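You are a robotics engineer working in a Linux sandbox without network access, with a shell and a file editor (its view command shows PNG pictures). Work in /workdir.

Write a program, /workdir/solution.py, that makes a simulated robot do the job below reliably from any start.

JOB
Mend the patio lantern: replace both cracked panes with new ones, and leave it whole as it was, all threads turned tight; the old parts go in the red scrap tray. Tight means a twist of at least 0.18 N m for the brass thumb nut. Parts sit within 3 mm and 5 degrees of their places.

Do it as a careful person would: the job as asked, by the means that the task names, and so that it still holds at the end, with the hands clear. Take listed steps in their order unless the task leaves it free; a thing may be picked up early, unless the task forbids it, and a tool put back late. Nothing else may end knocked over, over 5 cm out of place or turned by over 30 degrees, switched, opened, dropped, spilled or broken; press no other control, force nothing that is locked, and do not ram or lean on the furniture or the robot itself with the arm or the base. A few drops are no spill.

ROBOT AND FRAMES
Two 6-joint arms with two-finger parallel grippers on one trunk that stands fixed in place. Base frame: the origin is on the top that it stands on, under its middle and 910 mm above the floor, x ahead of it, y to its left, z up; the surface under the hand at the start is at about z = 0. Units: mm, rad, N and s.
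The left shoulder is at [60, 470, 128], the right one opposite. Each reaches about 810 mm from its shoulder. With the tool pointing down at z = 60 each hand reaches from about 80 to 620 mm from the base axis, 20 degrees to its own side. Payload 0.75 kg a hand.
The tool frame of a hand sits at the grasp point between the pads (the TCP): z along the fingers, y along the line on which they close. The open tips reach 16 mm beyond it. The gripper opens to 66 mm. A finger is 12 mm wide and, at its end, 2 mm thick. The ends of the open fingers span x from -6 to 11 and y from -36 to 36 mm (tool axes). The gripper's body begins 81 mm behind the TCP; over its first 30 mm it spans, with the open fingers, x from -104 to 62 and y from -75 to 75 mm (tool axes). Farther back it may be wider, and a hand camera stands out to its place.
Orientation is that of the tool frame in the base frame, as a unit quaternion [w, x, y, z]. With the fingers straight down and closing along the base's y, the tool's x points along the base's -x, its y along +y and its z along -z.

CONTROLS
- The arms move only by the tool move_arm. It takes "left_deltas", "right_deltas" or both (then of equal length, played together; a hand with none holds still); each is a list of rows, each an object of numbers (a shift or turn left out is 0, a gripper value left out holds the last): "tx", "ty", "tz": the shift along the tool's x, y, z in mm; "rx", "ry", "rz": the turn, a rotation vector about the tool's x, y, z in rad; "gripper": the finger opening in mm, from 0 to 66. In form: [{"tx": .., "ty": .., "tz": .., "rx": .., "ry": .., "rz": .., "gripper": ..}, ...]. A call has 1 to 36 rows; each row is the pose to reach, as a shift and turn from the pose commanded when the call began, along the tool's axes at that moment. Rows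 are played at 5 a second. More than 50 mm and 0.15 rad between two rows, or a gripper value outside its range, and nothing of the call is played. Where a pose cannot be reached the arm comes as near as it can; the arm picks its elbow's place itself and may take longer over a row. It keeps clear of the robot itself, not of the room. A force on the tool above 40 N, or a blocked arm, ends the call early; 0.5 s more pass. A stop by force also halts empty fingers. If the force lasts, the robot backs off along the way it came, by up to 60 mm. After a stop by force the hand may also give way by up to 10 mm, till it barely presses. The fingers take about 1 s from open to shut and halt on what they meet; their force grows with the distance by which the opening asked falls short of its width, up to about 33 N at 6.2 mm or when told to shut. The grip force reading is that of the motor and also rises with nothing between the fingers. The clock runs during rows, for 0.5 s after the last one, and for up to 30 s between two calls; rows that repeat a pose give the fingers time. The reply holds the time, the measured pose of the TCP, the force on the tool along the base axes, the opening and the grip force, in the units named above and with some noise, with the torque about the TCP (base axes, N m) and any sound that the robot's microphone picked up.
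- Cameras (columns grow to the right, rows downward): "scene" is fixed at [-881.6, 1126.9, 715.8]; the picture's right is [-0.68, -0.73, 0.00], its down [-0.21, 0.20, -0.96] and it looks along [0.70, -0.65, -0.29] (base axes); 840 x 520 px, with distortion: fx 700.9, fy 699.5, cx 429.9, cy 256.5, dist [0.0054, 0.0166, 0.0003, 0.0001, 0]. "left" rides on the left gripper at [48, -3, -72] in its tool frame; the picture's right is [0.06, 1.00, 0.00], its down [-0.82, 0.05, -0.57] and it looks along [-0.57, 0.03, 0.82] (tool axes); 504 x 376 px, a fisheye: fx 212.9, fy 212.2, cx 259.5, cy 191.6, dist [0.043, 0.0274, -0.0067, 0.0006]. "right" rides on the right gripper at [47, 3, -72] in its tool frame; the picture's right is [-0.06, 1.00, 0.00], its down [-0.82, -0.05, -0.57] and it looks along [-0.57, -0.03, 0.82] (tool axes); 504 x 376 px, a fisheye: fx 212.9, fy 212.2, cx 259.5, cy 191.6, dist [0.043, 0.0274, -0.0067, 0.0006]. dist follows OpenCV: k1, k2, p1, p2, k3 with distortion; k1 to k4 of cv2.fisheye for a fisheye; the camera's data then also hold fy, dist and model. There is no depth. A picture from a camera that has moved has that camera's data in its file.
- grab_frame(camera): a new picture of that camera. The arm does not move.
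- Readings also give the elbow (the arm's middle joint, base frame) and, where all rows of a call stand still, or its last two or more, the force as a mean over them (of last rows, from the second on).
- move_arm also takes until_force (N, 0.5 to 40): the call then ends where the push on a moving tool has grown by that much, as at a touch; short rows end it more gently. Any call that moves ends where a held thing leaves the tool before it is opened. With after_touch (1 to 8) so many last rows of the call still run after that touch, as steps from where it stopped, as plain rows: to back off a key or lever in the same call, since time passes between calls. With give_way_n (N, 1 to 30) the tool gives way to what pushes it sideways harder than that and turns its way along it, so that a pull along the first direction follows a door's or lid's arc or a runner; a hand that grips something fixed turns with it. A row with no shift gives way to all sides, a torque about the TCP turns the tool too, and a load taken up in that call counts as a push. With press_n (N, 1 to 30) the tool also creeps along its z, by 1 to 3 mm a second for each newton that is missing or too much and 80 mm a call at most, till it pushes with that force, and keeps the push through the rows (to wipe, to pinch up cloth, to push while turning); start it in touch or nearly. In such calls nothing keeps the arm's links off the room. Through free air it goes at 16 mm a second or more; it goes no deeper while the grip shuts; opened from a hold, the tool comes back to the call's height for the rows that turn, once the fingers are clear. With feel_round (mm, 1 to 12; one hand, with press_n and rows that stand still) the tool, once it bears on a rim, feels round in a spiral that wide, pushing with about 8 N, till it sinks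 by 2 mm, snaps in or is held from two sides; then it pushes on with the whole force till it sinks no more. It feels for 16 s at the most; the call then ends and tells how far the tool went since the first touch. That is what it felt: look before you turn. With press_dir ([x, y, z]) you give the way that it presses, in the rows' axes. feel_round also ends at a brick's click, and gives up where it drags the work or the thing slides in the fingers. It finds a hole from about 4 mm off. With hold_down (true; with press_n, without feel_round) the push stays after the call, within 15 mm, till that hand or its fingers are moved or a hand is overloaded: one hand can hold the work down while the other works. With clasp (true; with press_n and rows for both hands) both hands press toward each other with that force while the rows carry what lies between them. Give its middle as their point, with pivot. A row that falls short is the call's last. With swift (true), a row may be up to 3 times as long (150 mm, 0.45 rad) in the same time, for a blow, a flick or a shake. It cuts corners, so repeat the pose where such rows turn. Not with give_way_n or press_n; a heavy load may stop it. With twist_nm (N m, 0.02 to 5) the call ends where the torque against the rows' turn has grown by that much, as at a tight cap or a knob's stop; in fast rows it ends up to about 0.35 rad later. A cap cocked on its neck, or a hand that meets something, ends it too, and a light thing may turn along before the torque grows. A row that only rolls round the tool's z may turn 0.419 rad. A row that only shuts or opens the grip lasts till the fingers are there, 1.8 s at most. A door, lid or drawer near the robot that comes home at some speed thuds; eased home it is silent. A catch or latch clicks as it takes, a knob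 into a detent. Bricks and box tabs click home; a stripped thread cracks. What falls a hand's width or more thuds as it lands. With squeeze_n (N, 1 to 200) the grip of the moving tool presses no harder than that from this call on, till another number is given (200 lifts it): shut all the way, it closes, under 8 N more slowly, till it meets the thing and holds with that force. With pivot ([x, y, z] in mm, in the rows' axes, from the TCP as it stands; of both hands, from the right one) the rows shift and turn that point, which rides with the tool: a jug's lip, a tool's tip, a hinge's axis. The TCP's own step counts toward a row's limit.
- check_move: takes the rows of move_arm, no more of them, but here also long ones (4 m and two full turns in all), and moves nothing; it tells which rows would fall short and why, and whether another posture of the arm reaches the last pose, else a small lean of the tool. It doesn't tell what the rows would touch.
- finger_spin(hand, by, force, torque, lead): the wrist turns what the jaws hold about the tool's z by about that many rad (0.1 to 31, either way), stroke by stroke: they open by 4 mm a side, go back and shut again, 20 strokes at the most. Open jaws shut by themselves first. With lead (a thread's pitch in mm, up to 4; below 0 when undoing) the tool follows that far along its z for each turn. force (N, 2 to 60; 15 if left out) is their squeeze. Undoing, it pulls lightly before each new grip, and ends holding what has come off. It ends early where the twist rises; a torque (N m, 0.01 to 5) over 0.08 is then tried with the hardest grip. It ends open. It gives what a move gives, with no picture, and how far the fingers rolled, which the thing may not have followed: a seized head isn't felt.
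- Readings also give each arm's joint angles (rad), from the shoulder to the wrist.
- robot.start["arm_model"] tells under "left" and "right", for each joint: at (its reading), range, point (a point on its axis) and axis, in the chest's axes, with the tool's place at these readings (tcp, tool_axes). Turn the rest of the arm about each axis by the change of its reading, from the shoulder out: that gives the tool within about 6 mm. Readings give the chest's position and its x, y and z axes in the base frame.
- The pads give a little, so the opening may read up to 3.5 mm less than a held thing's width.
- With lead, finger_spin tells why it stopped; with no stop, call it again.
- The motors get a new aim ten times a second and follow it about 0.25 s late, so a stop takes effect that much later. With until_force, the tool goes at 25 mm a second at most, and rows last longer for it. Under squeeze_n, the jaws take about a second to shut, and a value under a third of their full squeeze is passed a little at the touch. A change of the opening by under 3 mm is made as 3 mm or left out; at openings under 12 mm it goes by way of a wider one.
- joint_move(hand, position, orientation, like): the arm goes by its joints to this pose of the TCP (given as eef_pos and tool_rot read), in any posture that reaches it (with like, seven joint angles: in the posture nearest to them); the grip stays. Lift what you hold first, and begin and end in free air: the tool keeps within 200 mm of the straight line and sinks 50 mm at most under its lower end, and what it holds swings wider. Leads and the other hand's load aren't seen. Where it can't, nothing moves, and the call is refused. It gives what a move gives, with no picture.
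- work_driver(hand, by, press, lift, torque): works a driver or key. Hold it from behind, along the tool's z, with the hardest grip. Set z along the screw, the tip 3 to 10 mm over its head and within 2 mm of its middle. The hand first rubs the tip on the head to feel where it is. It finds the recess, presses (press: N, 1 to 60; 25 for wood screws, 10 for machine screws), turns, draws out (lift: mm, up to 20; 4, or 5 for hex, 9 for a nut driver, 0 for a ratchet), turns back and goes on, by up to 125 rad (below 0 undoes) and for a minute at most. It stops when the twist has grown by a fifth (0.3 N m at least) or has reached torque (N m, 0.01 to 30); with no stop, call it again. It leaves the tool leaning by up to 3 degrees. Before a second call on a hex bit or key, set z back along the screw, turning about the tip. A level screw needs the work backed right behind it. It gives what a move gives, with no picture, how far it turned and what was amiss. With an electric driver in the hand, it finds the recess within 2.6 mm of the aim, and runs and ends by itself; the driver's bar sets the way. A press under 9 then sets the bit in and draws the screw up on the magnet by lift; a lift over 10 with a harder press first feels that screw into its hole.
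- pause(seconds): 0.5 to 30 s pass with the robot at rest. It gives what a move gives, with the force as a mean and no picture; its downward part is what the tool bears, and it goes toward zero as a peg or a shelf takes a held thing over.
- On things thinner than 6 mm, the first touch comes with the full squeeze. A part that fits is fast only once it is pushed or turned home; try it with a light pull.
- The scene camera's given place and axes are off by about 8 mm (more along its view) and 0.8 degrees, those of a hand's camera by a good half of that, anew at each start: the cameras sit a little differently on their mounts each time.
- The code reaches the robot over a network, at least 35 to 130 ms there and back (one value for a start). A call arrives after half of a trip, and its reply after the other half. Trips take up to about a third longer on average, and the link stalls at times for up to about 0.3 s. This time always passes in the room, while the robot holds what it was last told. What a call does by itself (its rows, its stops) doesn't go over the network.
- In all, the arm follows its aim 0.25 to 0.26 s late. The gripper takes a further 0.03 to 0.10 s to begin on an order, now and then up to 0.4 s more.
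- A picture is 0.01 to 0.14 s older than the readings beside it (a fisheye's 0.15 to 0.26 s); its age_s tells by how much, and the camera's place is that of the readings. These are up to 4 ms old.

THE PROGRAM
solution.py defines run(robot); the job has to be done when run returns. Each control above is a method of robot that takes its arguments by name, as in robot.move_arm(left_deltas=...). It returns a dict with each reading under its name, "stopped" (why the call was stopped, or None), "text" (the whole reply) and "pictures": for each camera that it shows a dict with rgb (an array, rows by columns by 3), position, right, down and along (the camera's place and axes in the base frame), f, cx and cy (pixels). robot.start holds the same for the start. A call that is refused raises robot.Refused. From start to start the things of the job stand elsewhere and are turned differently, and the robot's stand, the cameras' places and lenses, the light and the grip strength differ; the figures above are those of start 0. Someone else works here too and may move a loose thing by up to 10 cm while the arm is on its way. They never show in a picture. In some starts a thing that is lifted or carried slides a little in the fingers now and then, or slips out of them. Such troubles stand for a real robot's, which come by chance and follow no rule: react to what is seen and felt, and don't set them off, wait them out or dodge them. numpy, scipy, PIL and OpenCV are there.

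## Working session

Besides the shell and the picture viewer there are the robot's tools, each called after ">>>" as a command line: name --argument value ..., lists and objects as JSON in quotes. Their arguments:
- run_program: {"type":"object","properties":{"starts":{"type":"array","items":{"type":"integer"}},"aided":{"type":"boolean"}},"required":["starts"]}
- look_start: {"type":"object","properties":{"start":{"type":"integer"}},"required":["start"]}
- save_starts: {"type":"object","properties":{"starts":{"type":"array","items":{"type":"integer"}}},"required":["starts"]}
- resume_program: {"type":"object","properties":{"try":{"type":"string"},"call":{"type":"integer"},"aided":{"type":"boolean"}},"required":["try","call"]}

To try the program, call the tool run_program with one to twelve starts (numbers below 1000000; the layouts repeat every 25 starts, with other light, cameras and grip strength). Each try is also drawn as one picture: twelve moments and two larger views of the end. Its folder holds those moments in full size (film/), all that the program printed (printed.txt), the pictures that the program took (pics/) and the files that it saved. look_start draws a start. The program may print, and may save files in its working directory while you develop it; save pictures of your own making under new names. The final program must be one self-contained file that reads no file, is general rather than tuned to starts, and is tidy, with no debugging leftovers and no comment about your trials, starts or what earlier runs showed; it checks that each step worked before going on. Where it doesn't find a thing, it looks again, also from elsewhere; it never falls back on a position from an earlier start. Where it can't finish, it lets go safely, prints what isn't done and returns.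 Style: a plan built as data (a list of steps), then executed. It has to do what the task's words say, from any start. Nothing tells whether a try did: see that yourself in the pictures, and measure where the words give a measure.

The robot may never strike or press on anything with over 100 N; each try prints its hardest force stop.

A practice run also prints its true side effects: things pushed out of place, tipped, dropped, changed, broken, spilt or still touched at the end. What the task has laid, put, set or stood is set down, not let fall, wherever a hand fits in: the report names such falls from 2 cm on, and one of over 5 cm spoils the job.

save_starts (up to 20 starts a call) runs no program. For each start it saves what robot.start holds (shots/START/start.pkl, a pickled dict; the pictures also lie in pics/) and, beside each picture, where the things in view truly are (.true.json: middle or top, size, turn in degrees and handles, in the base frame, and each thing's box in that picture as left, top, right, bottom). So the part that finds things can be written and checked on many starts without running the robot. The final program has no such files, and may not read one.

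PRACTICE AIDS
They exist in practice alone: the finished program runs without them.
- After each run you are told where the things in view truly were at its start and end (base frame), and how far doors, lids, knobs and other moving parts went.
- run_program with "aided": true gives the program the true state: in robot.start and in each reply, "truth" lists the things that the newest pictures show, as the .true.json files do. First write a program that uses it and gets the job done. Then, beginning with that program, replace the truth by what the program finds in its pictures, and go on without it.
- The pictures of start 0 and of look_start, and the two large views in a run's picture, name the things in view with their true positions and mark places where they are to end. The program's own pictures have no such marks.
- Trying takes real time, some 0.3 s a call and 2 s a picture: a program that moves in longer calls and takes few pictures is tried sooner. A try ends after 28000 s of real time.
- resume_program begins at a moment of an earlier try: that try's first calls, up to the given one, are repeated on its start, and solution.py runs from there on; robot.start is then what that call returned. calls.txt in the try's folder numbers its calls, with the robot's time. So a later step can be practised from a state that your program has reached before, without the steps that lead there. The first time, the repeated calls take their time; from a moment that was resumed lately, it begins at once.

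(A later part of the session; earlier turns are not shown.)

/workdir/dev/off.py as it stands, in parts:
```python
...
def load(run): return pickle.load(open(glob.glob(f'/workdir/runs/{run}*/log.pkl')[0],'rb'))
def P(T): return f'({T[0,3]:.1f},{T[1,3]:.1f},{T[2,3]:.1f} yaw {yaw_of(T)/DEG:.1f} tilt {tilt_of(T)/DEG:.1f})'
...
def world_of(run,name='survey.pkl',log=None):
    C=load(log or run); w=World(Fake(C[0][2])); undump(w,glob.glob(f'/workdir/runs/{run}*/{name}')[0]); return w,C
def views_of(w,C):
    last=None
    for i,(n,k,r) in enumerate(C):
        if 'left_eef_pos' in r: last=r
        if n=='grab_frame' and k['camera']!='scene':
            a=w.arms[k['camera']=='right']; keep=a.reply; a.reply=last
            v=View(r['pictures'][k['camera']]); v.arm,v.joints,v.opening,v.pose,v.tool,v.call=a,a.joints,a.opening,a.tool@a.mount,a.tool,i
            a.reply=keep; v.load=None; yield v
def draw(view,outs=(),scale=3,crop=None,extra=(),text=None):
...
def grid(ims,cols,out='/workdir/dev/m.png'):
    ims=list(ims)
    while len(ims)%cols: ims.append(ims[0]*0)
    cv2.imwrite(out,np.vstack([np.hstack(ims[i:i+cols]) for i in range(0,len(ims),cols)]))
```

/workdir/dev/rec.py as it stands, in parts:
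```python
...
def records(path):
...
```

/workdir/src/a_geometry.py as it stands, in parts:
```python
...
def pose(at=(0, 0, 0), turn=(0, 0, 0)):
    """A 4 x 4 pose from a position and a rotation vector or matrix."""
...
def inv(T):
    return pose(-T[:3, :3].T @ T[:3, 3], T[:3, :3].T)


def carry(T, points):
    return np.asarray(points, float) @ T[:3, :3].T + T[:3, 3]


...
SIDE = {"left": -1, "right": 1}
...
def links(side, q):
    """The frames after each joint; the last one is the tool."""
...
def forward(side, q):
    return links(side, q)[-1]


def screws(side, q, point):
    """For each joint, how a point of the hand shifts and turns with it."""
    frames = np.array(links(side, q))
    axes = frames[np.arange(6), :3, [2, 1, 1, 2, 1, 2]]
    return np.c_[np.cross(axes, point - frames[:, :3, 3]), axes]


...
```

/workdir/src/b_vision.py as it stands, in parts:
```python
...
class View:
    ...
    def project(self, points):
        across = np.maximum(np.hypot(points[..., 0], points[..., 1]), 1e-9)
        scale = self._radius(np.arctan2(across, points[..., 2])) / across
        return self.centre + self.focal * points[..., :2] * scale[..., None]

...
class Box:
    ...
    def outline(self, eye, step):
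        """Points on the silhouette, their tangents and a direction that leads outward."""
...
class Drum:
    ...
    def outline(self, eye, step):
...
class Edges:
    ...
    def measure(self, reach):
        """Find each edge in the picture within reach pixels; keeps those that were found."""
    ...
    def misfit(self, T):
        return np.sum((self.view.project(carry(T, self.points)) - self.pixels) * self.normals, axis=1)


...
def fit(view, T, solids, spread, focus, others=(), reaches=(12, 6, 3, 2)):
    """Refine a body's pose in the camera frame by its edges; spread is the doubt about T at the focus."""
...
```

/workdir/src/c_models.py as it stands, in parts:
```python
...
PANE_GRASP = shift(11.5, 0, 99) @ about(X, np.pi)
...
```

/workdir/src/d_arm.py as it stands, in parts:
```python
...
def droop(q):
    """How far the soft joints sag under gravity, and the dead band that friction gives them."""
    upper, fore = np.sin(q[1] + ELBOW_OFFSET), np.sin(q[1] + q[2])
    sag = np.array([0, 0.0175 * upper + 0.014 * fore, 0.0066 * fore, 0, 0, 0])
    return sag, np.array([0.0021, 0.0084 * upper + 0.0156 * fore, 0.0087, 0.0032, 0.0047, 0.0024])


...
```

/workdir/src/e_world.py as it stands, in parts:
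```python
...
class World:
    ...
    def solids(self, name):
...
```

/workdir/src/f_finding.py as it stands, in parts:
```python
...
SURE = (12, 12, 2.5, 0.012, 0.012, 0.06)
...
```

```bash
cd /workdir && cat > dev/t30.py <<'EOF'
exec(open('/workdir/dev/rec.py').read())
R=records('/workdir/runs/025_start4/log.pkl')
for r in R:
    if 372<=r['i']<=395 or 427<=r['i']<=441 or 478<=r['i']<=486:
        e=r['q']-r['qc'][-1]; sag,fr=droop(r['q'])
        S=screws(r['s'],r['q'],links(r['s'],r['q'])[4][:3,3]); 
        tau=np.r_[S[:3,:3]@r['W'][:3]/1000,S[3:,3:]@r['W'][3:]]
        print(r['i'],'q',r['q'][1:3],'dq',np.round((r['q']-r['q0'])[:5]*1000).astype(int),'e-sag',np.round((e-sag)[:5]*1000).astype(int),'tau',tau[:5],'T',r['W'][3:])
EOF
python3 dev/t30.py
```

```text
372 q [0.47 0.82] dq [  3  13   8  -1 -12] e-sag [ -1  10 -10   1   5] tau [ 0.05  0.39 -0.17  0.01  0.09] T [-0.06  0.07  0.02]
373 q [0.47 0.84] dq [  1  -9  21  -7 -11] e-sag [ 0  3  9 -5 -6] tau [-0.58  0.98 -0.45 -0.    0.15] T [-0.1   0.11 -0.01]
374 q [0.46 0.84] dq [-1 -2  2  9 -2] e-sag [  0   1  16   3 -11] tau [-0.09  0.72 -0.33  0.03  0.16] T [-0.09  0.13  0.04]
375 q [0.47 0.83] dq [  0   2 -17  -8  13] e-sag [ 0  3  5 -2 -2] tau [-0.23  0.4   0.74  0.02 -0.13] T [ 0.1  -0.09  0.01]
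376 q [0.47 0.83] dq [0 0 1 4 0] e-sag [ 0  3  5  2 -1] tau [ 0.21  1.28  0.93  0.   -0.06] T [ 0.04 -0.04  0.  ]
377 q [0.46 0.84] dq [  1  -3  15  -5 -10] e-sag [  0   1  20  -3 -10] tau [ 0.04  0.65  0.9  -0.   -0.17] T [ 0.12 -0.12 -0.03]
378 q [0.46 0.82] dq [  0  -1 -25   7  10] e-sag [ 1  0  1  3 -1] tau [-0.22  0.05 -0.41 -0.04  0.18] T [-0.15  0.1   0.01]
379 q [0.47 0.82] dq [ 2  5  5 -5 -1] e-sag [ 2  5  1 -1 -1] tau [ 0.3   1.03  0.3  -0.03  0.06] T [-0.07  0.02  0.02]
380 q [0.47 0.83] dq [-1 -2  4  2 -2] e-sag [ 2  3  2  1 -2] tau [ 0.31  0.55 -0.58  0.02  0.16] T [-0.09  0.13  0.01]
381 q [0.45 0.86] dq [ -1 -12  34  -1 -28] e-sag [ 1 20 -8  1  1] tau [ 0.37  0.95 -0.52 -0.06  0.14] T [-0.14  0.06  0.01]
382 q [0.5  0.77] dq [ 32  41 -92 -56  71] e-sag [ 2  3 -7 -5  3] tau [-0.14  0.48  0.82  0.01 -0.14] T [ 0.1  -0.1   0.04]
383 q [0.5  0.58] dq [   1    7 -186   -1  114] e-sag [  1   7 -15  -1   8] tau [-0.01  0.11 -0.22  0.04  0.14] T [-0.06  0.14 -0.01]
384 q [-0.15  1.24] dq [  -3 -654  660  -24   40] e-sag [-2  1 -2  2  1] tau [-0.12  0.05  0.09  0.03  0.06] T [-0.04  0.05  0.05]
385 q [-0.15  1.25] dq [321   2   9  -2  -5] e-sag [ 0  3  6  0 -4] tau [ 0.11  0.33 -0.08  0.03  0.1 ] T [-0.07  0.08 -0.01]
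386 q [0.57 0.88] dq [  -2  717 -375   39 -342] e-sag [ -2   7 -18   2  11] tau [-0.25  0.1  -0.52  0.06  0.13] T [-0.09  0.11  0.02]
387 q [0.55 1.06] dq [   2  -16  182   -2 -168] e-sag [ 0 -2  3  1 -2] tau [ 0.2   0.67  1.21 -0.04 -0.14] T [ 0.1  -0.1  -0.04]
388 q [0.57 1.12] dq [ -1  16  60   0 -71] e-sag [ -2 -15 -12   2   6] tau [-0.09 -0.88 -0.9   0.03  0.21] T [-0.17  0.12 -0.01]
389 q [0.57 1.12] dq [ 0  2  3  0 -5] e-sag [ -1 -12 -17   1  10] tau [-0.02 -0.65 -0.71  0.01  0.16] T [-0.13  0.09  0.07]
390 q [0.57 1.13] dq [  0   0  11   0 -13] e-sag [ -2 -15 -13   1   6] tau [-0.1  -1.   -0.84  0.01  0.13] T [-0.11  0.07  0.  ]
391 q [0.57 1.14] dq [ 0  4  5  1 -8] e-sag [ -2 -14 -15   2   7] tau [ 0.04 -0.48 -0.55 -0.02  0.18] T [-0.17  0.07 -0.01]
392 q [0.58 1.15] dq [  0   1  12   0 -10] e-sag [ -2 -15 -10   3   5] tau [ 0.05 -1.1  -1.05 -0.03  0.12] T [-0.12  0.03  0.03]
393 q [0.58 1.16] dq [ 0  1  6 -1 -8] e-sag [ -1 -16 -11   1   6] tau [-0.25 -0.74 -0.8   0.02  0.16] T [-0.13  0.09  0.  ]
394 q [0.58 1.16] dq [ 0  1  5  0 -6] e-sag [ -1 -17 -13   1   9] tau [ 0.25 -2.36 -1.67 -0.1   0.03] T [-0.08 -0.08 -0.01]
395 q [0.58 1.16] dq [ 0 -1  2  0 -4] e-sag [ -1 -20 -18   1  14] tau [-0.38 -3.87 -2.07 -0.18  0.03] T [-0.11 -0.15 -0.03]
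427 q [0.45 0.88] dq [ -1  -8  38   1 -29] e-sag [  0  23 -15   1   5] tau [ 0.    1.04 -0.53 -0.01  0.18] T [-0.13  0.13  0.01]
428 q [0.44 0.9 ] dq [ -1  -8  27   0 -21] e-sag [ -2  23 -18   1   8] tau [-0.11  0.84 -0.8  -0.02  0.07] T [-0.07  0.02  0.06]
429 q [0.44 0.91] dq [-4 -2  6  0 -4] e-sag [  1  24 -20   0   8] tau [-0.04  1.18 -0.51 -0.01  0.03] T [-0.02  0.02 -0.02]
430 q [0.43 0.94] dq [  0 -10  34   0 -26] e-sag [-2 19 -8  1  0] tau [-0.7   1.06 -0.66  0.02  0.03] T [-0.01  0.03  0.03]
431 q [0.43 0.96] dq [  0  -6  16  -2 -13] e-sag [-3 16 -7 -1  0] tau [ 0.13  1.61 -0.32  0.03 -0.04] T [ 0.04 -0.02  0.06]
432 q [0.46 0.95] dq [ 31  31 -12 -49   4] e-sag [ -5 -11  -6   4   1] tau [-0.01 -0.87  0.63  0.02 -0.15] T [ 0.12 -0.09 -0.02]
433 q [0.45 1.01] dq [  1 -12  61   0 -49] e-sag [ -3  27 -21   1   9] tau [-0.26  1.4  -0.45 -0.02  0.13] T [-0.11  0.08  0.  ]
434 q [0.44 1.14] dq [  -1   -5  127    1 -119] e-sag [ -4  18 -25   2  12] tau [-0.35  0.81 -0.52 -0.05  0.17] T [-0.15  0.09  0.01]
435 q [0.44 1.25] dq [   1    3  113   -3 -119] e-sag [ -3 -15 -16  -1   5] tau [-0.31 -0.09 -0.6   0.02  0.06] T [-0.03  0.06 -0.01]
436 q [0.44 1.26] dq [ 0 -1  8  1 -9] e-sag [ -6  24 -11  -1   0] tau [-0.22  3.49 -0.04 -0.    0.05] T [-0.03  0.04  0.07]
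437 q [0.44 1.27] dq [  0  -2  12  -1 -15] e-sag [ -4 -17  -8  -2  -3] tau [-0.5  -0.67 -1.09 -0.    0.1 ] T [-0.07  0.07  0.  ]
438 q [0.44 1.28] dq [ 0  3  5  0 -6] e-sag [ -4 -17 -11  -2   0] tau [-0.26  0.12 -0.19 -0.02 -0.11] T [ 0.06 -0.09 -0.02]
439 q [0.45 1.28] dq [ 1  4  0 -2 -2] e-sag [ -3 -16 -18  -4   7] tau [ 0.15 -5.06 -4.04 -0.32  0.23] T [-0.4  -0.06 -0.01]
440 q [0.44 1.28] dq [  0  -5   8   0 -10] e-sag [ -2 -23 -18  -5   6] tau [-0.16 -6.33 -4.76 -0.33  0.35] T [-0.48  0.02  0.03]
441 q [0.44 1.29] dq [ 0 -1  1 -1 -5] e-sag [ -2 -26 -24  -6  10] tau [-0.75 -7.85 -5.39 -0.18  0.37] T [-0.38  0.15  0.05]
478 q [0.56 1.13] dq [  1  -2  92   0 -93] e-sag [ -2 -13  -2   1  -4] tau [-0.04 -0.32 -0.7   0.02  0.11] T [-0.09  0.07  0.02]
479 q [0.57 1.14] dq [ 0  6  3  0 -3] e-sag [ -1 -10  -7   1   2] tau [-0.33 -0.33  0.9   0.03 -0.12] T [ 0.12 -0.03 -0.01]
480 q [0.57 1.14] dq [ 0  0  0  0 -3] e-sag [ -1 -13 -14   1   8] tau [-0.09 -0.73 -0.54  0.02  0.15] T [-0.12  0.09  0.  ]
481 q [0.57 1.14] dq [ 1  3 -1 -1 -3] e-sag [  0 -13 -23  -1  14] tau [-0.08 -0.45 -0.44  0.02  0.16] T [-0.13  0.09 -0.02]
482 q [0.58 1.15] dq [ -1   2   9   0 -11] e-sag [  0 -13 -21  -1  12] tau [ 0.26 -0.63 -0.48  0.01  0.19] T [-0.16  0.1   0.  ]
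483 q [0.58 1.15] dq [ 0  3  5  0 -8] e-sag [ -1 -13 -22  -1  13] tau [-0.28 -0.81 -0.69  0.05  0.13] T [-0.09  0.11  0.01]
484 q [0.58 1.16] dq [  1   0   9   0 -12] e-sag [  0 -15 -19  -1  10] tau [ 0.49 -2.66 -1.76 -0.06  0.07] T [-0.09 -0.03 -0.02]
485 q [0.58 1.16] dq [ 1 -1  3  1 -3] e-sag [  1 -18 -23   0  15] tau [ 0.05 -6.15 -4.25 -0.09  0.22] T [-0.24  0.02 -0.01]
486 q [0.58 1.16] dq [ 1  0 -2 -3  5] e-sag [ 1  5 -6 -3  6] tau [-0.28  0.56  0.42  0.07  0.01] T [0.02 0.07 0.  ]
```

```bash
cd /workdir && cat > dev/t31.py <<'EOF'
exec(open('/workdir/dev/rec.py').read())
import re
for run in sys.argv[1:]:
    d=glob.glob(f'/workdir/runs/{run}')[0]
    C=pickle.load(open(d+'/log.pkl','rb'))
    R={r['i']:r for r in records(d+'/log.pkl')}
    line=''; last=None
    print(run)
    for l in open(d+'/out.txt'):
        m=re.match(r'\[(\d+) t\d+\] (descend z (\S+) lag (\S+)|jiggle)',l)
        if not m: continue
        i=int(m[1]); r=R.get(i)
        if r is None: continue
        S=screws(r['s'],r['q'],links(r['s'],r['q'])[4][:3,3])[1:3,:3]/1000
        tau=S@r['W'][:3]; lev=screws(r['s'],r['q'],forward(r['s'],r['q'])[:3,3])[1:3,2]/1000
        fz=lev@tau/(lev@lev)
        if last is not None and i>last+2: print(line); line=''
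        if not line: line=f'{i} z{m[3]} r{-lev[0]:.2f}: '
        line+=f'{m[4] or "J"}/{fz:.0f} '; last=i
    print(line)
EOF
python3 dev/t31.py 025_start1 025_start4 025_start5
```

```text
025_start1
207 z24.8 r0.36: 0.8/3 0.4/2 2.6/11 
265 z24.5 r0.42: -0.2/1 0.4/6 3.3/14 
287 z48.8 r0.27: 1.2/2 1.0/2 3.2/6 
311 z23.4 r0.23: 0.8/0 0.7/1 2.0/4 3.7/16 
353 z78.3 r0.25: -0.0/7 1.3/9 2.3/12 
380 z80.9 r0.27: -0.4/2 -0.3/3 0.2/3 1.1/4 2.3/7 
417 z247.2 r0.51: -1.9/-2 -2.0/-3 -2.2/-2 -1.1/-1 -1.0/-2 -1.8/1 -1.6/-3 -0.3/-1 -2.3/2 -0.8/1 -0.5/1 -1.4/1 1.2/11 4.2/9 
466 z247.5 r0.47: 1.2/-1 0.5/-1 0.3/-1 2.7/-2 J/-1 J/-2 J/-1 
480 z112.0 r0.51: -0.1/2 -0.2/2 -0.9/2 -0.2/1 0.2/7 3.1/10 
507 z247.4 r0.47: 1.7/-2 0.9/-1 1.7/-2 5.9/0 3.0/2 J/2 J/1 J/0 1.2/-1 0.4/0 1.8/-1 1.7/4 4.0/5 4.2/5 
025_start4
153 z22.2 r0.53: 0.5/1 0.3/1 -0.2/7 2.8/13 
220 z23.0 r0.49: -1.7/2 -2.2/1 -0.0/13 3.0/15 
248 z47.0 r0.36: -1.7/-1 0.9/4 3.6/18 
276 z22.6 r0.27: -2.5/1 -1.4/3 1.0/10 3.8/24 
313 z79.3 r0.23: -1.0/2 0.0/3 1.7/10 2.5/15 
343 z82.4 r0.24: 0.3/2 -0.2/3 0.3/3 2.4/5 
381 z246.1 r0.48: 2.7/-1 
389 z111.1 r0.51: 1.7/2 1.6/2 1.0/1 -0.1/3 0.8/2 1.9/5 4.7/7 
427 z247.0 r0.48: -1.9/-1 -0.4/-1 -0.8/-1 -1.6/-1 -0.4/-2 -3.4/1 -1.5/-2 -2.1/-1 -2.4/1 -2.0/2 -1.9/-0 -0.7/11 2.2/14 5.2/17 
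471 z245.9 r0.45: 2.1/-1 3.1/-2 J/-2 J/-1 J/-2 
479 z111.6 r0.51: -3.2/-0 -0.3/2 1.7/1 1.1/1 1.2/2 1.6/5 4.4/13 
508 z246.4 r0.44: 1.6/-3 1.6/-1 2.2/-2 4.7/-1 5.5/-1 J/-1 J/0 J/-0 
519 z112.3 r0.51: -0.0/2 0.5/2 1.2/1 -0.9/2 -1.0/4 1.8/12 4.8/15 
545 z247.2 r0.45: 1.6/-2 1.2/-2 1.3/-2 2.7/-2 J/-2 J/-3 J/-1 
555 z112.8 r0.51: -1.7/1 -1.5/2 -2.1/1 -0.9/1 -0.8/9 1.9/12 4.9/12 
586 z247.1 r0.45: 1.4/0 1.7/-1 1.8/-2 3.8/-0 J/-2 J/-3 J/-1 
025_start5
313 z23.5 r0.47: -0.3/2 0.5/2 2.5/12 
370 z24.4 r0.44: 0.4/2 0.4/2 2.9/15 
397 z47.9 r0.35: 0.9/0 0.9/-0 2.9/3 
421 z22.8 r0.23: 0.2/2 0.3/2 1.0/1 3.5/15 
451 z79.4 r0.25: 0.3/3 0.6/3 1.9/5 2.6/7 
479 z82.2 r0.25: -0.2/3 0.3/2 1.9/7 2.5/9 
510 z247.0 r0.45: 2.0/-1 2.3/-2 J/-2 J/-1 J/-3 
522 z112.8 r0.22: 2.3/2 
538 z247.1 r0.45: 2.3/-1 
546 z112.8 r0.22: 1.2/2 1.2/2 1.0/3 0.9/1 1.0/3 2.1/10 4.9/23 
572 z247.0 r0.45: 3.6/-2 
580 z112.8 r0.22: 2.2/3 2.3/2 
601 z246.8 r0.45: 3.1/-1 
```

```bash
cd /workdir && cat > dev/t32.py <<'EOF'
exec(open('/workdir/dev/rec.py').read())
for run in sys.argv[1:]:
    R=records(f'/workdir/runs/{run}/log.pkl')
    for side in SIDE:
        out=[]
        for j in range(6):
            A=[];b=[]
            for r in R:
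                if r['s']!=side or r['n']!='move_arm' or len(r['qc'])<4 or abs(r['W'][2])>6: continue
                qc=r['qc']
                if np.abs(qc[-2]-qc[-3]).max()>1e-6: continue
                lead=qc[-2]-qc[-1]; sag,fr=droop(r['q'])
                if abs(lead[j])<0.95*fr[j] or abs(r['q'][j]-r['q0'][j])<0.012: continue
                s=np.sign(lead[j])
                if s!=np.sign(r['q'][j]-r['q0'][j]): continue
                A.append([1,-s*fr[j]]); b.append((r['q']-qc[-2]-sag)[j])
            if len(b)<8: out.append('-'); continue
            A=np.array(A);b=np.array(b); x=np.linalg.lstsq(A,b,rcond=None)[0]
            out.append(f'{x[0]*1000:5.1f} x{x[1]:.2f} ~{np.std(b-A@x)*1000:.1f} n{len(b):<3}')
        print(run,side[0],' | '.join(out))
EOF
python3 dev/t32.py 025_start1 025_start4 025_start5 025_start7 024_start12
```

```text
025_start1 l  -0.4 x1.24 ~2.4 n28  |  -0.8 x0.95 ~4.2 n36  |   0.7 x0.72 ~4.9 n42  |   2.1 x0.87 ~4.1 n31  |  -0.4 x0.74 ~3.6 n37  |  -0.3 x0.83 ~3.9 n39 
025_start1 r   0.2 x1.57 ~2.9 n38  |   1.3 x0.94 ~4.2 n105 |  -2.6 x0.78 ~7.4 n123 |  -1.3 x0.97 ~3.9 n36  |   2.6 x0.68 ~4.7 n114 |   1.5 x1.41 ~3.8 n45 
025_start4 l   0.1 x1.30 ~3.3 n23  |  -0.1 x0.95 ~4.3 n26  |  -0.6 x1.01 ~5.7 n27  |   3.1 x0.98 ~5.7 n22  |   0.5 x0.78 ~3.8 n28  |  -1.6 x0.82 ~5.3 n26 
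025_start4 r  -0.2 x1.20 ~3.4 n50  |   1.4 x0.85 ~4.8 n121 |  -2.5 x0.70 ~7.8 n147 |  -0.3 x0.76 ~4.5 n49  |   1.7 x0.86 ~4.7 n137 |   0.6 x0.72 ~5.4 n60 
025_start5 l  -0.0 x1.59 ~3.2 n31  |  -1.9 x0.95 ~3.9 n61  |   2.8 x0.92 ~5.5 n71  |   1.4 x0.79 ~3.8 n32  |  -0.8 x0.61 ~4.9 n62  |  -0.1 x1.24 ~3.5 n44 
025_start5 r  -0.5 x1.10 ~2.1 n40  |  -2.8 x0.96 ~3.9 n103 |   4.2 x0.91 ~4.8 n119 |  -1.3 x1.01 ~2.5 n46  |  -1.7 x0.76 ~3.0 n114 |  -0.3 x0.91 ~2.8 n45 
025_start7 l  -0.8 x1.60 ~4.3 n20  |  -1.2 x1.02 ~3.7 n29  |   0.9 x1.04 ~3.4 n38  |   3.1 x1.19 ~1.8 n14  |   0.0 x0.63 ~4.4 n41  |  -0.5 x1.77 ~4.1 n29 
025_start7 r  -0.6 x1.28 ~2.7 n13  |   1.0 x0.88 ~3.1 n12  |  -2.0 x0.76 ~5.6 n13  |  -3.2 x0.80 ~4.0 n10  |   1.3 x1.14 ~3.3 n12  |   2.0 x0.13 ~3.8 n13 
024_start12 l - | - | - | - | - | -
024_start12 r - |  -0.7 x1.12 ~2.9 n10  |   1.9 x1.13 ~3.7 n14  | - |  -0.1 x1.23 ~3.6 n15  | -
```

```bash
cd /workdir && sed -n '/=== STEP 2 /,$p' runs/025_start7/out.txt | grep -v "descend\|resisting\|plan_walk" | cut -c1-190 | head -50
```

```text
=== STEP 2 call 71 t 161: walk the lantern within reach
[75 t173] recognise left lantern (79.6,162.4,0.8 yaw 120.8 tilt 0.2) q 0.94 n 221 <patio lantern [76.0, 163.0, 85.0] -59.0 0> 
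[76 t177] approach left lantern at (79.4,162.9,192.8 yaw 15.8 tilt 18.0) err [-0.35 -0.62  0.22  0.12 -0.25 -0.18] q [-1.3  -0.18  1.92 -0.31  1.42 -1.52] 
[89 t200] recognise left lantern (132.8,173.7,0.7 yaw 156.5 tilt 0.2) q 0.94 n 219 <patio lantern [130.0, 174.0, 85.0] -23.0 0> 
[89 t200] pivot [ 68. -68.   0.] 36 -> (133.4,173.5,0.7 yaw 156.5 tilt 0.0) 
[92 t207] recognise left lantern (133.6,172.0,0.5 yaw 156.5 tilt 0.2) q 0.87 n 219 <patio lantern [130.0, 174.0, 85.0] -23.0 0> 
[93 t211] approach left lantern at (133.6,172.7,192.5 yaw -53.5 tilt 10.0) err [-0.66  0.38  0.68 -0.1  -0.12 -0.01] q [-1.29 -0.06  1.78 -0.05  1.61 -0.34] 
[106 t234] recognise left lantern (172.3,135.6,0.5 yaw -168.0 tilt 0.1) q 0.87 n 220 <patio lantern [169.0, 137.0, 85.0] 12.0 0> 
[106 t234] pivot [-68. -68.   0.] 36 -> (172.4,135.8,0.5 yaw -168.0 tilt 0.0) 
[109 t239] recognise left lantern (171.6,134.7,0.8 yaw -168.1 tilt 0.3) q 0.86 n 225 <patio lantern [169.0, 137.0, 85.0] 12.0 0> 
[110 t242] approach left lantern at (172.4,135.7,192.8 yaw -63.1 tilt 0.0) err [-0.61 -0.45 -0.52  0.02 -0.05 -0.23] q [-1.24 -0.02  1.71  0.    1.47 -0.14] 
[122 t264] recognise left lantern (207.8,127.4,0.6 yaw -143.9 tilt 0.2) q 0.87 n 222 <patio lantern [204.0, 129.0, 85.0] 37.0 0> 
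[122 t264] pivot [-68. -68.   0.] 24 -> (208.2,127.8,0.6 yaw -143.9 tilt 0.0) 
=== STEP 3 call 122 t 264: take off the first nut
[128 t277] recognise left lantern (206.7,128.1,0.1 yaw -143.9 tilt 0.2) q 0.89 n 194 <patio lantern [204.0, 129.0, 85.0] 37.0 0> 
[132 t284] approach left lantern at (195.7,54.7,175.6 yaw 131.9 tilt 0.0) err [-0.09 -0.25  0.07  0.14  0.07  0.22] q [-1.25  0.27  1.39  0.01  1.5   2.74] 
[157 t345] comes_free False 
[163 t358] comes_free False 
[169 t372] comes_free True 
[170 t373] seize left first nut F [ 0.5  1.  -1.1] o 23.1 
[176 t388] measure_load first nut in hand [-0.65 -0.02 18.2  -0.07  0.28 -0.  ] 
[181 t394] touch_down 0.2 at (349.4,19.9,0.2 yaw -59.7 tilt 0.3) 
[186 t401] recognise left first nut (348.9,21.4,1.5 yaw -59.7 tilt 0.0) q 1.00 n 38 <brass thumb nut [346.0, 23.0, 9.0] -129.0 0> <brass thumb nut [215.0, 202.0, 165.0] 36.0 0> 
=== STEP 4 call 186 t 401: take off the second nut
[193 t420] recognise left lantern (206.5,126.9,1.1 yaw -144.1 tilt 0.4) q 0.99 n 173 <patio lantern [204.0, 129.0, 85.0] 36.0 0> 
[194 t422] approach left lantern at (218.6,201.3,176.1 yaw 144.2 tilt 0.0) err [ 0.14  0.03  0.54 -0.09 -0.08 -0.2 ] q [-1.03 -0.14  1.91  0.    1.4   2.74] 
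[220 t484] comes_free False 
[226 t497] comes_free False 
[233 t511] comes_free False 
[240 t525] comes_free False 
[247 t539] comes_free False 
[253 t552] comes_free False 
[260 t566] comes_free False 
[267 t580] comes_free False 
[273 t592] comes_free False 
Traceback (most recent call last):
  File "solution.py", line 1913, in run
    try: main(LOG)
         ~~~~^^^^^
  File "solution.py", line 1916, in main
    def main(robot): steps(robot)
                     ~~~~~^^^^^^^
  File "solution.py", line 1905, in steps
    step.action(w,*step.arguments)
    ~~~~~~~~~~~^^^^^^^^^^^^^^^^^^^
  File "solution.py", line 1552, in unscrew
    raise Trouble(f"the {name} doesn't come off")
<run_path>.Trouble: the second nut doesn't come off
```

```bash
cd /workdir && cat > dev/show.py <<'EOF'
exec(open('/workdir/dev/off.py').read())
run,side,a,b=sys.argv[1],sys.argv[2],int(sys.argv[3]),int(sys.argv[4]); base=int(sys.argv[5]) if len(sys.argv)>5 else 0
C=pickle.load(open(glob.glob(f'/workdir/runs/{run}/log.pkl')[0],'rb'))
for i,(n,k,r) in enumerate(C):
    if a<=i+base<=b and side+'_eef_pos' in r:
        rows=k.get(side+'_deltas',[])
        l=rows[-1] if rows else {}
        print(i+base,n[:5],len(rows),' '.join(f'{a}={v:.1f}' for a,v in l.items() if abs(v)>0.05 or a=='gripper'),{a:v for a,v in k.items() if 'deltas' not in a and n=='move_arm'} or '','|',np.array(r[side+'_eef_pos']),'F',np.array(r[side+'_contact_force']),'Tz',r[side+'_torque'][2],'o',r[side+'_opening'],r[side+'_gripper_force'])
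EOF
python3 dev/show.py 025_start7 left 194 242;  python3 dev/show.py 025_start7 left 162 170
```

```text
194 move_ 9 tx=0.6 ty=0.6 tz=33.6  | [217.6 206.7 175.4] F [ 0.9 -0.8 -0.1] Tz 0.02 o 35.3 0.0
195 move_ 2 gripper=0.0 {'squeeze_n': 200} | [217.6 207.1 175.4] F [ 2.1 -2.  -0.3] Tz 0.02 o 23.4 32.9
196 move_ 15 rz=-5.5  | [217.5 206.9 176.2] F [0.8 1.  0.8] Tz -0.04 o 23.1 33.0
197 move_ 2 gripper=34.0 {'squeeze_n': 200} | [217.2 206.7 176.3] F [ 0.   0.9 -0.3] Tz -0.01 o 34.3 0.0
198 move_ 15 rz=5.5  | [217.  206.7 176.3] F [-0.2  0.3 -1.3] Tz 0.03 o 34.3 0.1
199 move_ 2 gripper=0.0 {'squeeze_n': 15} | [217.3 206.9 176.4] F [ 0.8 -0.4  0.5] Tz -0.04 o 23.4 12.4
200 move_ 15 rz=-5.5  | [217.6 207.  177.2] F [0.5 1.1 0.8] Tz -0.07 o 23.4 12.2
201 move_ 2 gripper=34.0 {'squeeze_n': 200} | [217.2 206.8 177.2] F [ 0.1 -0.1  1. ] Tz -0.01 o 33.6 0.0
202 move_ 15 rz=5.5  | [217.  206.5 177.4] F [ 0.6 -0.4  0.7] Tz 0.02 o 33.6 0.0
203 move_ 2 gripper=0.0 {'squeeze_n': 15} | [217.4 206.8 177.4] F [ 1.2  0.4 -0.5] Tz 0.01 o 23.4 12.7
204 move_ 15 rz=-5.5  | [217.7 207.  178. ] F [1.  0.1 4.4] Tz -0.01 o 23.4 13.0
205 move_ 2 gripper=34.0 {'squeeze_n': 200} | [217.5 206.7 177.9] F [ 0.8 -1.4  1.7] Tz 0.01 o 33.6 0.1
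206 move_ 15 rz=5.5  | [217.9 206.5 177.5] F [ 1.  -1.1  1.2] Tz -0.02 o 33.6 0.1
207 move_ 2 gripper=0.0 {'squeeze_n': 15} | [217.9 206.4 177.3] F [1.3 0.2 0.1] Tz -0.06 o 23.4 12.9
208 move_ 15 rz=-5.5  | [217.6 206.4 178. ] F [ 2.3 -3.1  1.8] Tz -0.04 o 23.4 12.8
209 move_ 2 gripper=34.0 {'squeeze_n': 200} | [217.6 206.4 178. ] F [ 0.4 -0.1  0.5] Tz 0.0 o 33.6 0.1
210 move_ 15 rz=5.5  | [217.6 207.3 177.9] F [ 0.5 -1.1  0.7] Tz 0.01 o 33.6 0.0
211 move_ 2 gripper=0.0 {'squeeze_n': 15} | [217.4 207.  177.9] F [ 1.  -0.2 -0.3] Tz -0.03 o 23.8 12.5
212 move_ 15 rz=-5.5  | [217.5 207.2 178.4] F [0.6 0.7 8.4] Tz -0.05 o 23.4 16.0
213 move_ 2 gripper=34.0 {'squeeze_n': 200} | [217.5 207.2 178.4] F [ 0.7 -0.6  0.6] Tz 0.02 o 34.6 0.0
214 move_ 15 rz=5.5  | [217.8 207.4 178.4] F [-0.3  0.8 -0.2] Tz 0.04 o 34.6 0.0
215 move_ 4 tx=-0.1 tz=-4.9  | [216.6 207.4 181.4] F [ 0.9 -0.2 -0.3] Tz 0.05 o 34.6 0.2
216 move_ 4 tx=0.5 ty=0.1 tz=0.2  | [217.4 206.8 180.9] F [-0.5 -0.1 -1.5] Tz -0.05 o 34.6 0.0
217 move_ 2 gripper=0.0 {'squeeze_n': 15} | [217. 207. 181.] F [0.8 0.8 0.2] Tz -0.02 o 23.8 12.6
218 move_ 15 rz=-5.5  | [217.5 207.4 181.9] F [-1.1  2.1  4.9] Tz -0.04 o 23.4 15.8
219 move_ 2 tx=-0.7 tz=-6.6  | [216.6 208.3 182.3] F [ -0.3  -0.3 -15.5] Tz -0.01 o 23.4 16.3
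220 move_ 4 tx=0.1 tz=5.0  | [216.7 208.3 182.2] F [-0.6  1.6  5.6] Tz -0.03 o 23.4 16.4
221 move_ 2 gripper=34.0 {'squeeze_n': 200} | [216.7 208.3 182.2] F [ 1.2 -1.5  0.5] Tz 0.01 o 34.6 0.1
222 move_ 15 rz=5.5  | [217.  207.3 182.4] F [-0.8 -0.1  0.2] Tz -0.01 o 34.6 0.1
223 move_ 2 gripper=0.0 {'squeeze_n': 15} | [217.2 207.4 182.5] F [ 1.1 -0.2  0.4] Tz -0.01 o 23.4 12.8
224 move_ 15 rz=-5.5  | [216.7 207.3 183. ] F [ 0.2 -2.3  2.7] Tz -0.03 o 23.4 12.7
225 move_ 2 tx=-0.1 ty=0.8 tz=-6.1  | [216.4 207.6 185.7] F [-0.7  0.3 -1.6] Tz 0.03 o 23.4 12.9
226 move_ 4 tx=0.1 tz=5.0  | [217.  206.8 184.6] F [ 1.1 -0.7  2.6] Tz 0.01 o 23.4 12.7
227 move_ 2 gripper=34.0 {'squeeze_n': 200} | [217.1 206.8 184.4] F [ 1.1 -1.6  2.5] Tz 0.01 o 33.6 0.1
228 move_ 15 rz=5.5  | [217.  207.1 184.3] F [-0.1  0.  -0.3] Tz 0.04 o 33.6 0.1
229 move_ 4 tx=1.1 tz=1.3  | [217.3 206.5 182.4] F [ 0.4 -1.1  0.4] Tz 0.02 o 33.6 0.0
230 move_ 2 gripper=0.0 {'squeeze_n': 15} | [217.4 206.7 182.4] F [ 1.2 -0.6 -0.1] Tz -0.02 o 23.8 13.1
231 move_ 15 rz=-5.5  | [217.1 207.  182.7] F [ 0.9 -0.7 -0.8] Tz -0.02 o 23.4 12.4
232 move_ 2 tx=-0.4 ty=0.4 tz=-5.7  | [217.  207.4 185.7] F [ 0.7  0.5 -1.8] Tz -0.05 o 23.4 12.6
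233 move_ 4 tx=0.1 tz=5.0  | [217.3 206.8 184.4] F [ 0.7 -3.   3.1] Tz 0.02 o 23.4 12.5
234 move_ 2 gripper=34.0 {'squeeze_n': 200} | [217.3 206.9 184.3] F [ 1.6 -1.5  0.9] Tz 0.01 o 33.6 0.2
235 move_ 15 rz=5.5  | [217.6 206.9 184.2] F [ 1.  -0.3  0.5] Tz 0.03 o 33.6 0.1
236 move_ 4 tx=0.5 ty=-0.1 tz=1.0  | [217.4 206.5 181.9] F [ 0.3 -0.1 -0.7] Tz -0.01 o 33.6 0.1
237 move_ 2 gripper=0.0 {'squeeze_n': 15} | [217.8 206.8 182.1] F [-0.3 -0.5  0. ] Tz 0.01 o 24.1 12.9
238 move_ 15 rz=-5.5  | [216.8 206.3 182.3] F [0.4 0.1 0. ] Tz -0.02 o 23.4 14.1
239 move_ 2 tx=0.3 ty=0.8 tz=-5.3  | [216.4 206.  185.1] F [ 0.   0.  -1.9] Tz 0.0 o 23.4 14.3
240 move_ 4 tx=0.1 tz=5.0  | [217.3 205.4 184.2] F [ 0.3 -0.4  3.2] Tz 0.02 o 23.4 13.9
241 move_ 2 gripper=34.0 {'squeeze_n': 200} | [217.  205.2 184.1] F [ 1.1 -0.3  1. ] Tz 0.02 o 33.6 0.0
242 move_ 15 rz=5.5  | [217.4 205.5 183.8] F [ 1.7 -1.8  1.2] Tz 0.05 o 33.6 0.1
162 move_ 2 tx=0.2 ty=0.6 tz=-5.5  | [196.   60.1 183.5] F [ 0.6 -2.3 -3.7] Tz -0.01 o 23.4 12.7
163 move_ 4 tx=0.1 tz=5.0  | [196.  60. 183.] F [ 1.9 -4.6  2.9] Tz 0.02 o 23.4 12.6
164 move_ 2 gripper=34.0 {'squeeze_n': 200} | [195.9  60.  183. ] F [-0.1  0.1 -1.2] Tz -0.03 o 33.6 0.0
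165 move_ 15 rz=5.5  | [195.6  59.5 182.9] F [ 0.1 -3.7  2.8] Tz 0.0 o 33.6 0.0
166 move_ 4 ty=-0.5 tz=-0.1  | [195.5  60.3 182. ] F [-0.6  0.7 -1.1] Tz -0.01 o 33.6 0.1
167 move_ 2 gripper=0.0 {'squeeze_n': 15} | [195.5  60.2 182.2] F [-0.1  0.6 -0.5] Tz 0.01 o 23.4 13.1
168 move_ 15 rz=-5.5  | [195.5  60.  182.3] F [ 0.7 -2.1  0.5] Tz -0.06 o 23.4 12.6
169 move_ 2 tx=0.2 ty=0.7 tz=-5.3  | [195.6  60.6 186. ] F [ 1.1 -0.1 -1. ] Tz 0.03 o 23.4 12.6
170 move_ 2 gripper=0.0 {'squeeze_n': 200} | [195.6  60.5 186.1] F [ 0.5  1.  -1.1] Tz 0.0 o 23.1 32.2
```

```bash
cd /workdir && cat > dev/t33.py <<'EOF'
exec(open('/workdir/dev/rec.py').read())
pairs={j:[] for j in range(6)}
for run in sys.argv[1:]:
    R=records(f'/workdir/runs/{run}/log.pkl')
    for side in SIDE:
        for j in range(6):
            S=[]
            for r in R:
                if r['s']!=side or r['n']!='move_arm' or len(r['qc'])<2 or abs(r['W'][2])>5: continue
                qc=r['qc']; sag,fr=droop(r['q']); dq=r['q'][j]-r['q0'][j]
                if abs(dq)<0.005: continue
                s=np.sign(dq)
                if len(qc)>=4 and np.abs(qc[-2]-qc[-3]).max()<1e-6:
                    lead=qc[-2]-qc[-1]
                    if lead[j]*s<0.9*fr[j]: continue
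                    c=qc[-2]
                elif (qc[-1]-qc[-2])[j]*s>0.0005: c=qc[-1]
                else: continue
                S.append((r['t'],(r['q']-c-sag+s*fr)[j],s,r['q']))
            for a in range(len(S)):
                for b in range(a+1,len(S)):
                    pairs[j].append((S[b][0]-S[a][0],np.linalg.norm((S[b][3]-S[a][3])[:5]),S[b][1]-S[a][1],S[a][2]==S[b][2]))
for j in range(6):
    p=np.array(pairs[j]); print('joint',j)
    for near in (True,False):
        m=(p[:,3]>0)&((p[:,1]<0.12) if near else (p[:,1]>0.3))
        print('  near' if near else '  far ',' '.join(f'{lo}-{hi}s: {np.sqrt(np.mean(p[k,2]**2)/2)*1000:.1f} (n{k.sum()})' for lo,hi in ((0,1.5),(1.5,3),(3,6),(6,12),(12,30),(30,2000)) for k in [m&(p[:,0]>lo)&(p[:,0]<=hi)] if k.sum()>4))
EOF
python3 dev/t33.py 025_start1 025_start4 025_start5 025_start7
```

```text
joint 0
  near 1.5-3s: 4.5 (n33) 3-6s: 7.8 (n20) 6-12s: 7.3 (n6) 12-30s: 7.6 (n16) 30-2000s: 7.8 (n166)
  far  1.5-3s: 6.6 (n6) 3-6s: 4.7 (n16) 6-12s: 7.1 (n42) 12-30s: 8.9 (n170) 30-2000s: 9.1 (n3552)
joint 1
  near 0-1.5s: 2.1 (n43) 1.5-3s: 2.8 (n63) 3-6s: 3.7 (n39) 6-12s: 3.0 (n29) 12-30s: 3.8 (n53) 30-2000s: 4.1 (n463)
  far  1.5-3s: 3.8 (n27) 3-6s: 4.0 (n73) 6-12s: 4.6 (n193) 12-30s: 4.5 (n731) 30-2000s: 4.5 (n17716)
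joint 2
  near 0-1.5s: 3.9 (n64) 1.5-3s: 4.5 (n101) 3-6s: 7.0 (n86) 6-12s: 7.2 (n66) 12-30s: 6.9 (n98) 30-2000s: 6.3 (n1019)
  far  1.5-3s: 8.0 (n24) 3-6s: 5.9 (n97) 6-12s: 6.1 (n245) 12-30s: 6.3 (n1035) 30-2000s: 6.6 (n25191)
joint 3
  near 0-1.5s: 1.5 (n8) 1.5-3s: 2.7 (n15) 3-6s: 7.6 (n14) 6-12s: 7.9 (n8) 12-30s: 6.8 (n19) 30-2000s: 4.0 (n159)
  far  3-6s: 3.3 (n28) 6-12s: 6.0 (n54) 12-30s: 5.3 (n213) 30-2000s: 6.6 (n4037)
joint 4
  near 0-1.5s: 2.5 (n93) 1.5-3s: 3.3 (n122) 3-6s: 4.6 (n77) 6-12s: 4.7 (n76) 12-30s: 4.4 (n91) 30-2000s: 4.9 (n1063)
  far  1.5-3s: 4.5 (n39) 3-6s: 4.0 (n128) 6-12s: 4.1 (n215) 12-30s: 4.6 (n1094) 30-2000s: 4.7 (n26300)
joint 5
  near 0-1.5s: 2.8 (n16) 1.5-3s: 3.6 (n43) 3-6s: 5.2 (n18) 6-12s: 2.5 (n9) 12-30s: 4.3 (n33) 30-2000s: 3.4 (n185)
  far  1.5-3s: 2.0 (n9) 3-6s: 4.6 (n34) 6-12s: 5.3 (n95) 12-30s: 4.6 (n276) 30-2000s: 4.4 (n6243)
```

```bash
cd /workdir && cat > dev/t34.py <<'EOF'
exec(open('/workdir/dev/off.py').read())
w,C=world_of('025_start1','step6.pkl'); V={v.call:v for v in views_of(w,C)}
v=V[297]; T=inv(v.pose)@w.poses['lantern']; s=w.solids('lantern')
f=fit(v,T,s,SURE,Z*143); print(f.quality,f.count,P(v.pose@f.pose))
e=outline(v,f.pose,s); allp=e.pixels.copy(); e.measure(2)
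for m in set(e.wanted): print(m,(e.wanted==m).sum(),((e.materials==m)&(abs(e.misfit(f.pose))<1)).sum())
grid([draw(v,[(e,f.pose)],2.2,extra=[p for p in allp if np.linalg.norm(v.project(carry(f.pose,e.points))-p,axis=1).min()>0.1])],1)
EOF
python3 dev/t34.py
```

```text
0.7157108541488049 341 (286.3,-66.7,1.3 yaw -51.5 tilt 0.1)
copper 291 279
blue 35 0
wax 40 39
brass 46 23
```

View /workdir/dev/m.png

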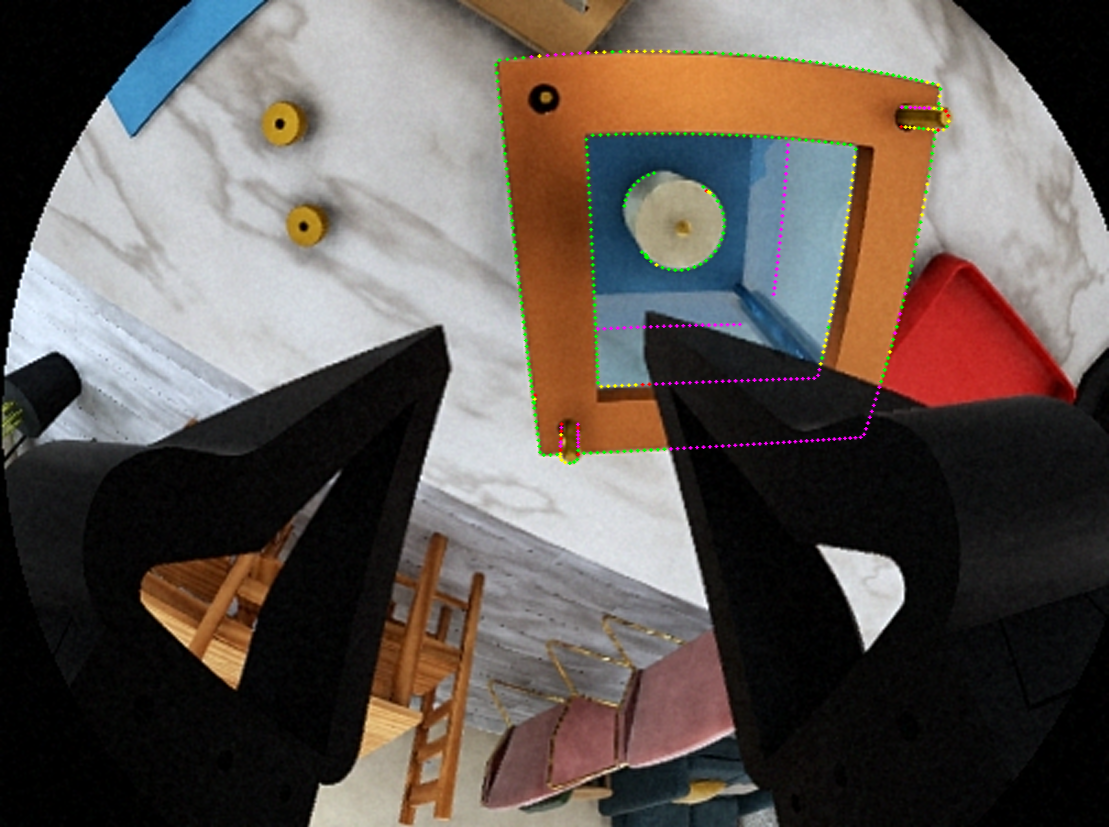

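```bash
cd /workdir && cat > dev/t26.py <<'EOF'
exec(open('/workdir/dev/off.py').read())
import re
ims=[]
for run in ('025_start1','025_start4','025_start5'):
    w,C=world_of(run,'step9.pkl'); V={v.call:v for v in views_of(w,C)}; a=w.worker
    calls=[int(m[1]) for l in open(f'/workdir/runs/{run}/out.txt') for m in [re.match(r'\[(\d+) t\d+\] measure_pane',l)] if m]
    for c in calls[:4]:
        v=V[c]; T=inv(a.mount)@inv(PANE_GRASP)
        pts=carry(T,[(46.5,y,z) for y in (-1.5,1.5) for z in (0,113)])
        p=v.project(pts); x=int(p[:,0].mean()); y=int(p[:,1].min())
        ims.append(draw(v,(),5,(x-22,y-15,x+22,y+75),extra=p,text=c))
grid(ims,6)
EOF
python3 dev/t26.py
```

```text
(no output)
```

View /workdir/dev/m.png

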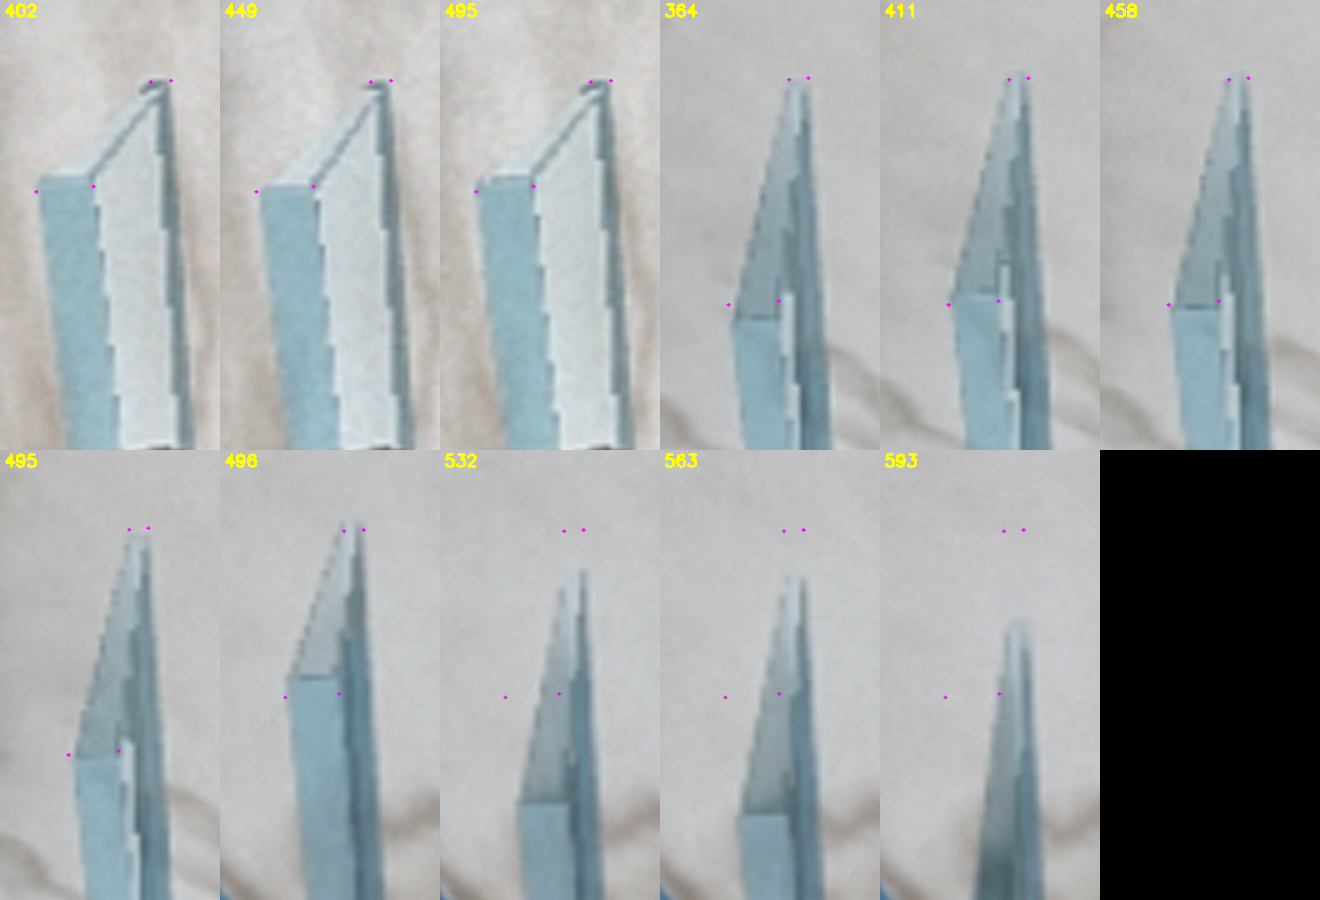

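```bash
cd /workdir && cat > dev/t27.py <<'EOF'
exec(open('/workdir/dev/off.py').read())
import re
ims=[]
for run in ('025_start1','025_start4','025_start5'):
    w,C=world_of(run,'step9.pkl'); V={v.call:v for v in views_of(w,C)}; a=w.worker
    print(run,a.mount[:3,3])
    calls=[int(m[1]) for l in open(f'/workdir/runs/{run}/out.txt') for m in [re.match(r'\[(\d+) t\d+\] measure_pane',l)] if m]
    for c in calls[:4]:
        v=V[c]; T=inv(a.mount)@inv(PANE_GRASP)
        pts=carry(T,[(46.5,y,z) for y in (-1.5,1.5) for z in (0,113)])
        p=v.project(pts); x=int(p[:,0].mean()); y=int(p[:,1].min())
        r,g,b=np.moveaxis(v.rgb,-1,0); ch=((g+b)/2-r)/(r+g+b+0.08)
        v.rgb=np.repeat((0.35+ch*14)[...,None],3,2)
        ims.append(draw(v,(),5,(x-22,y-15,x+22,y+60),extra=p,text=c))
grid(ims,6)
EOF
python3 dev/t27.py
```

```text
025_start1 [ 42.76   8.08 -70.85]
025_start4 [ 55.2    5.69 -75.22]
025_start5 [ 48.67   4.42 -73.23]
```

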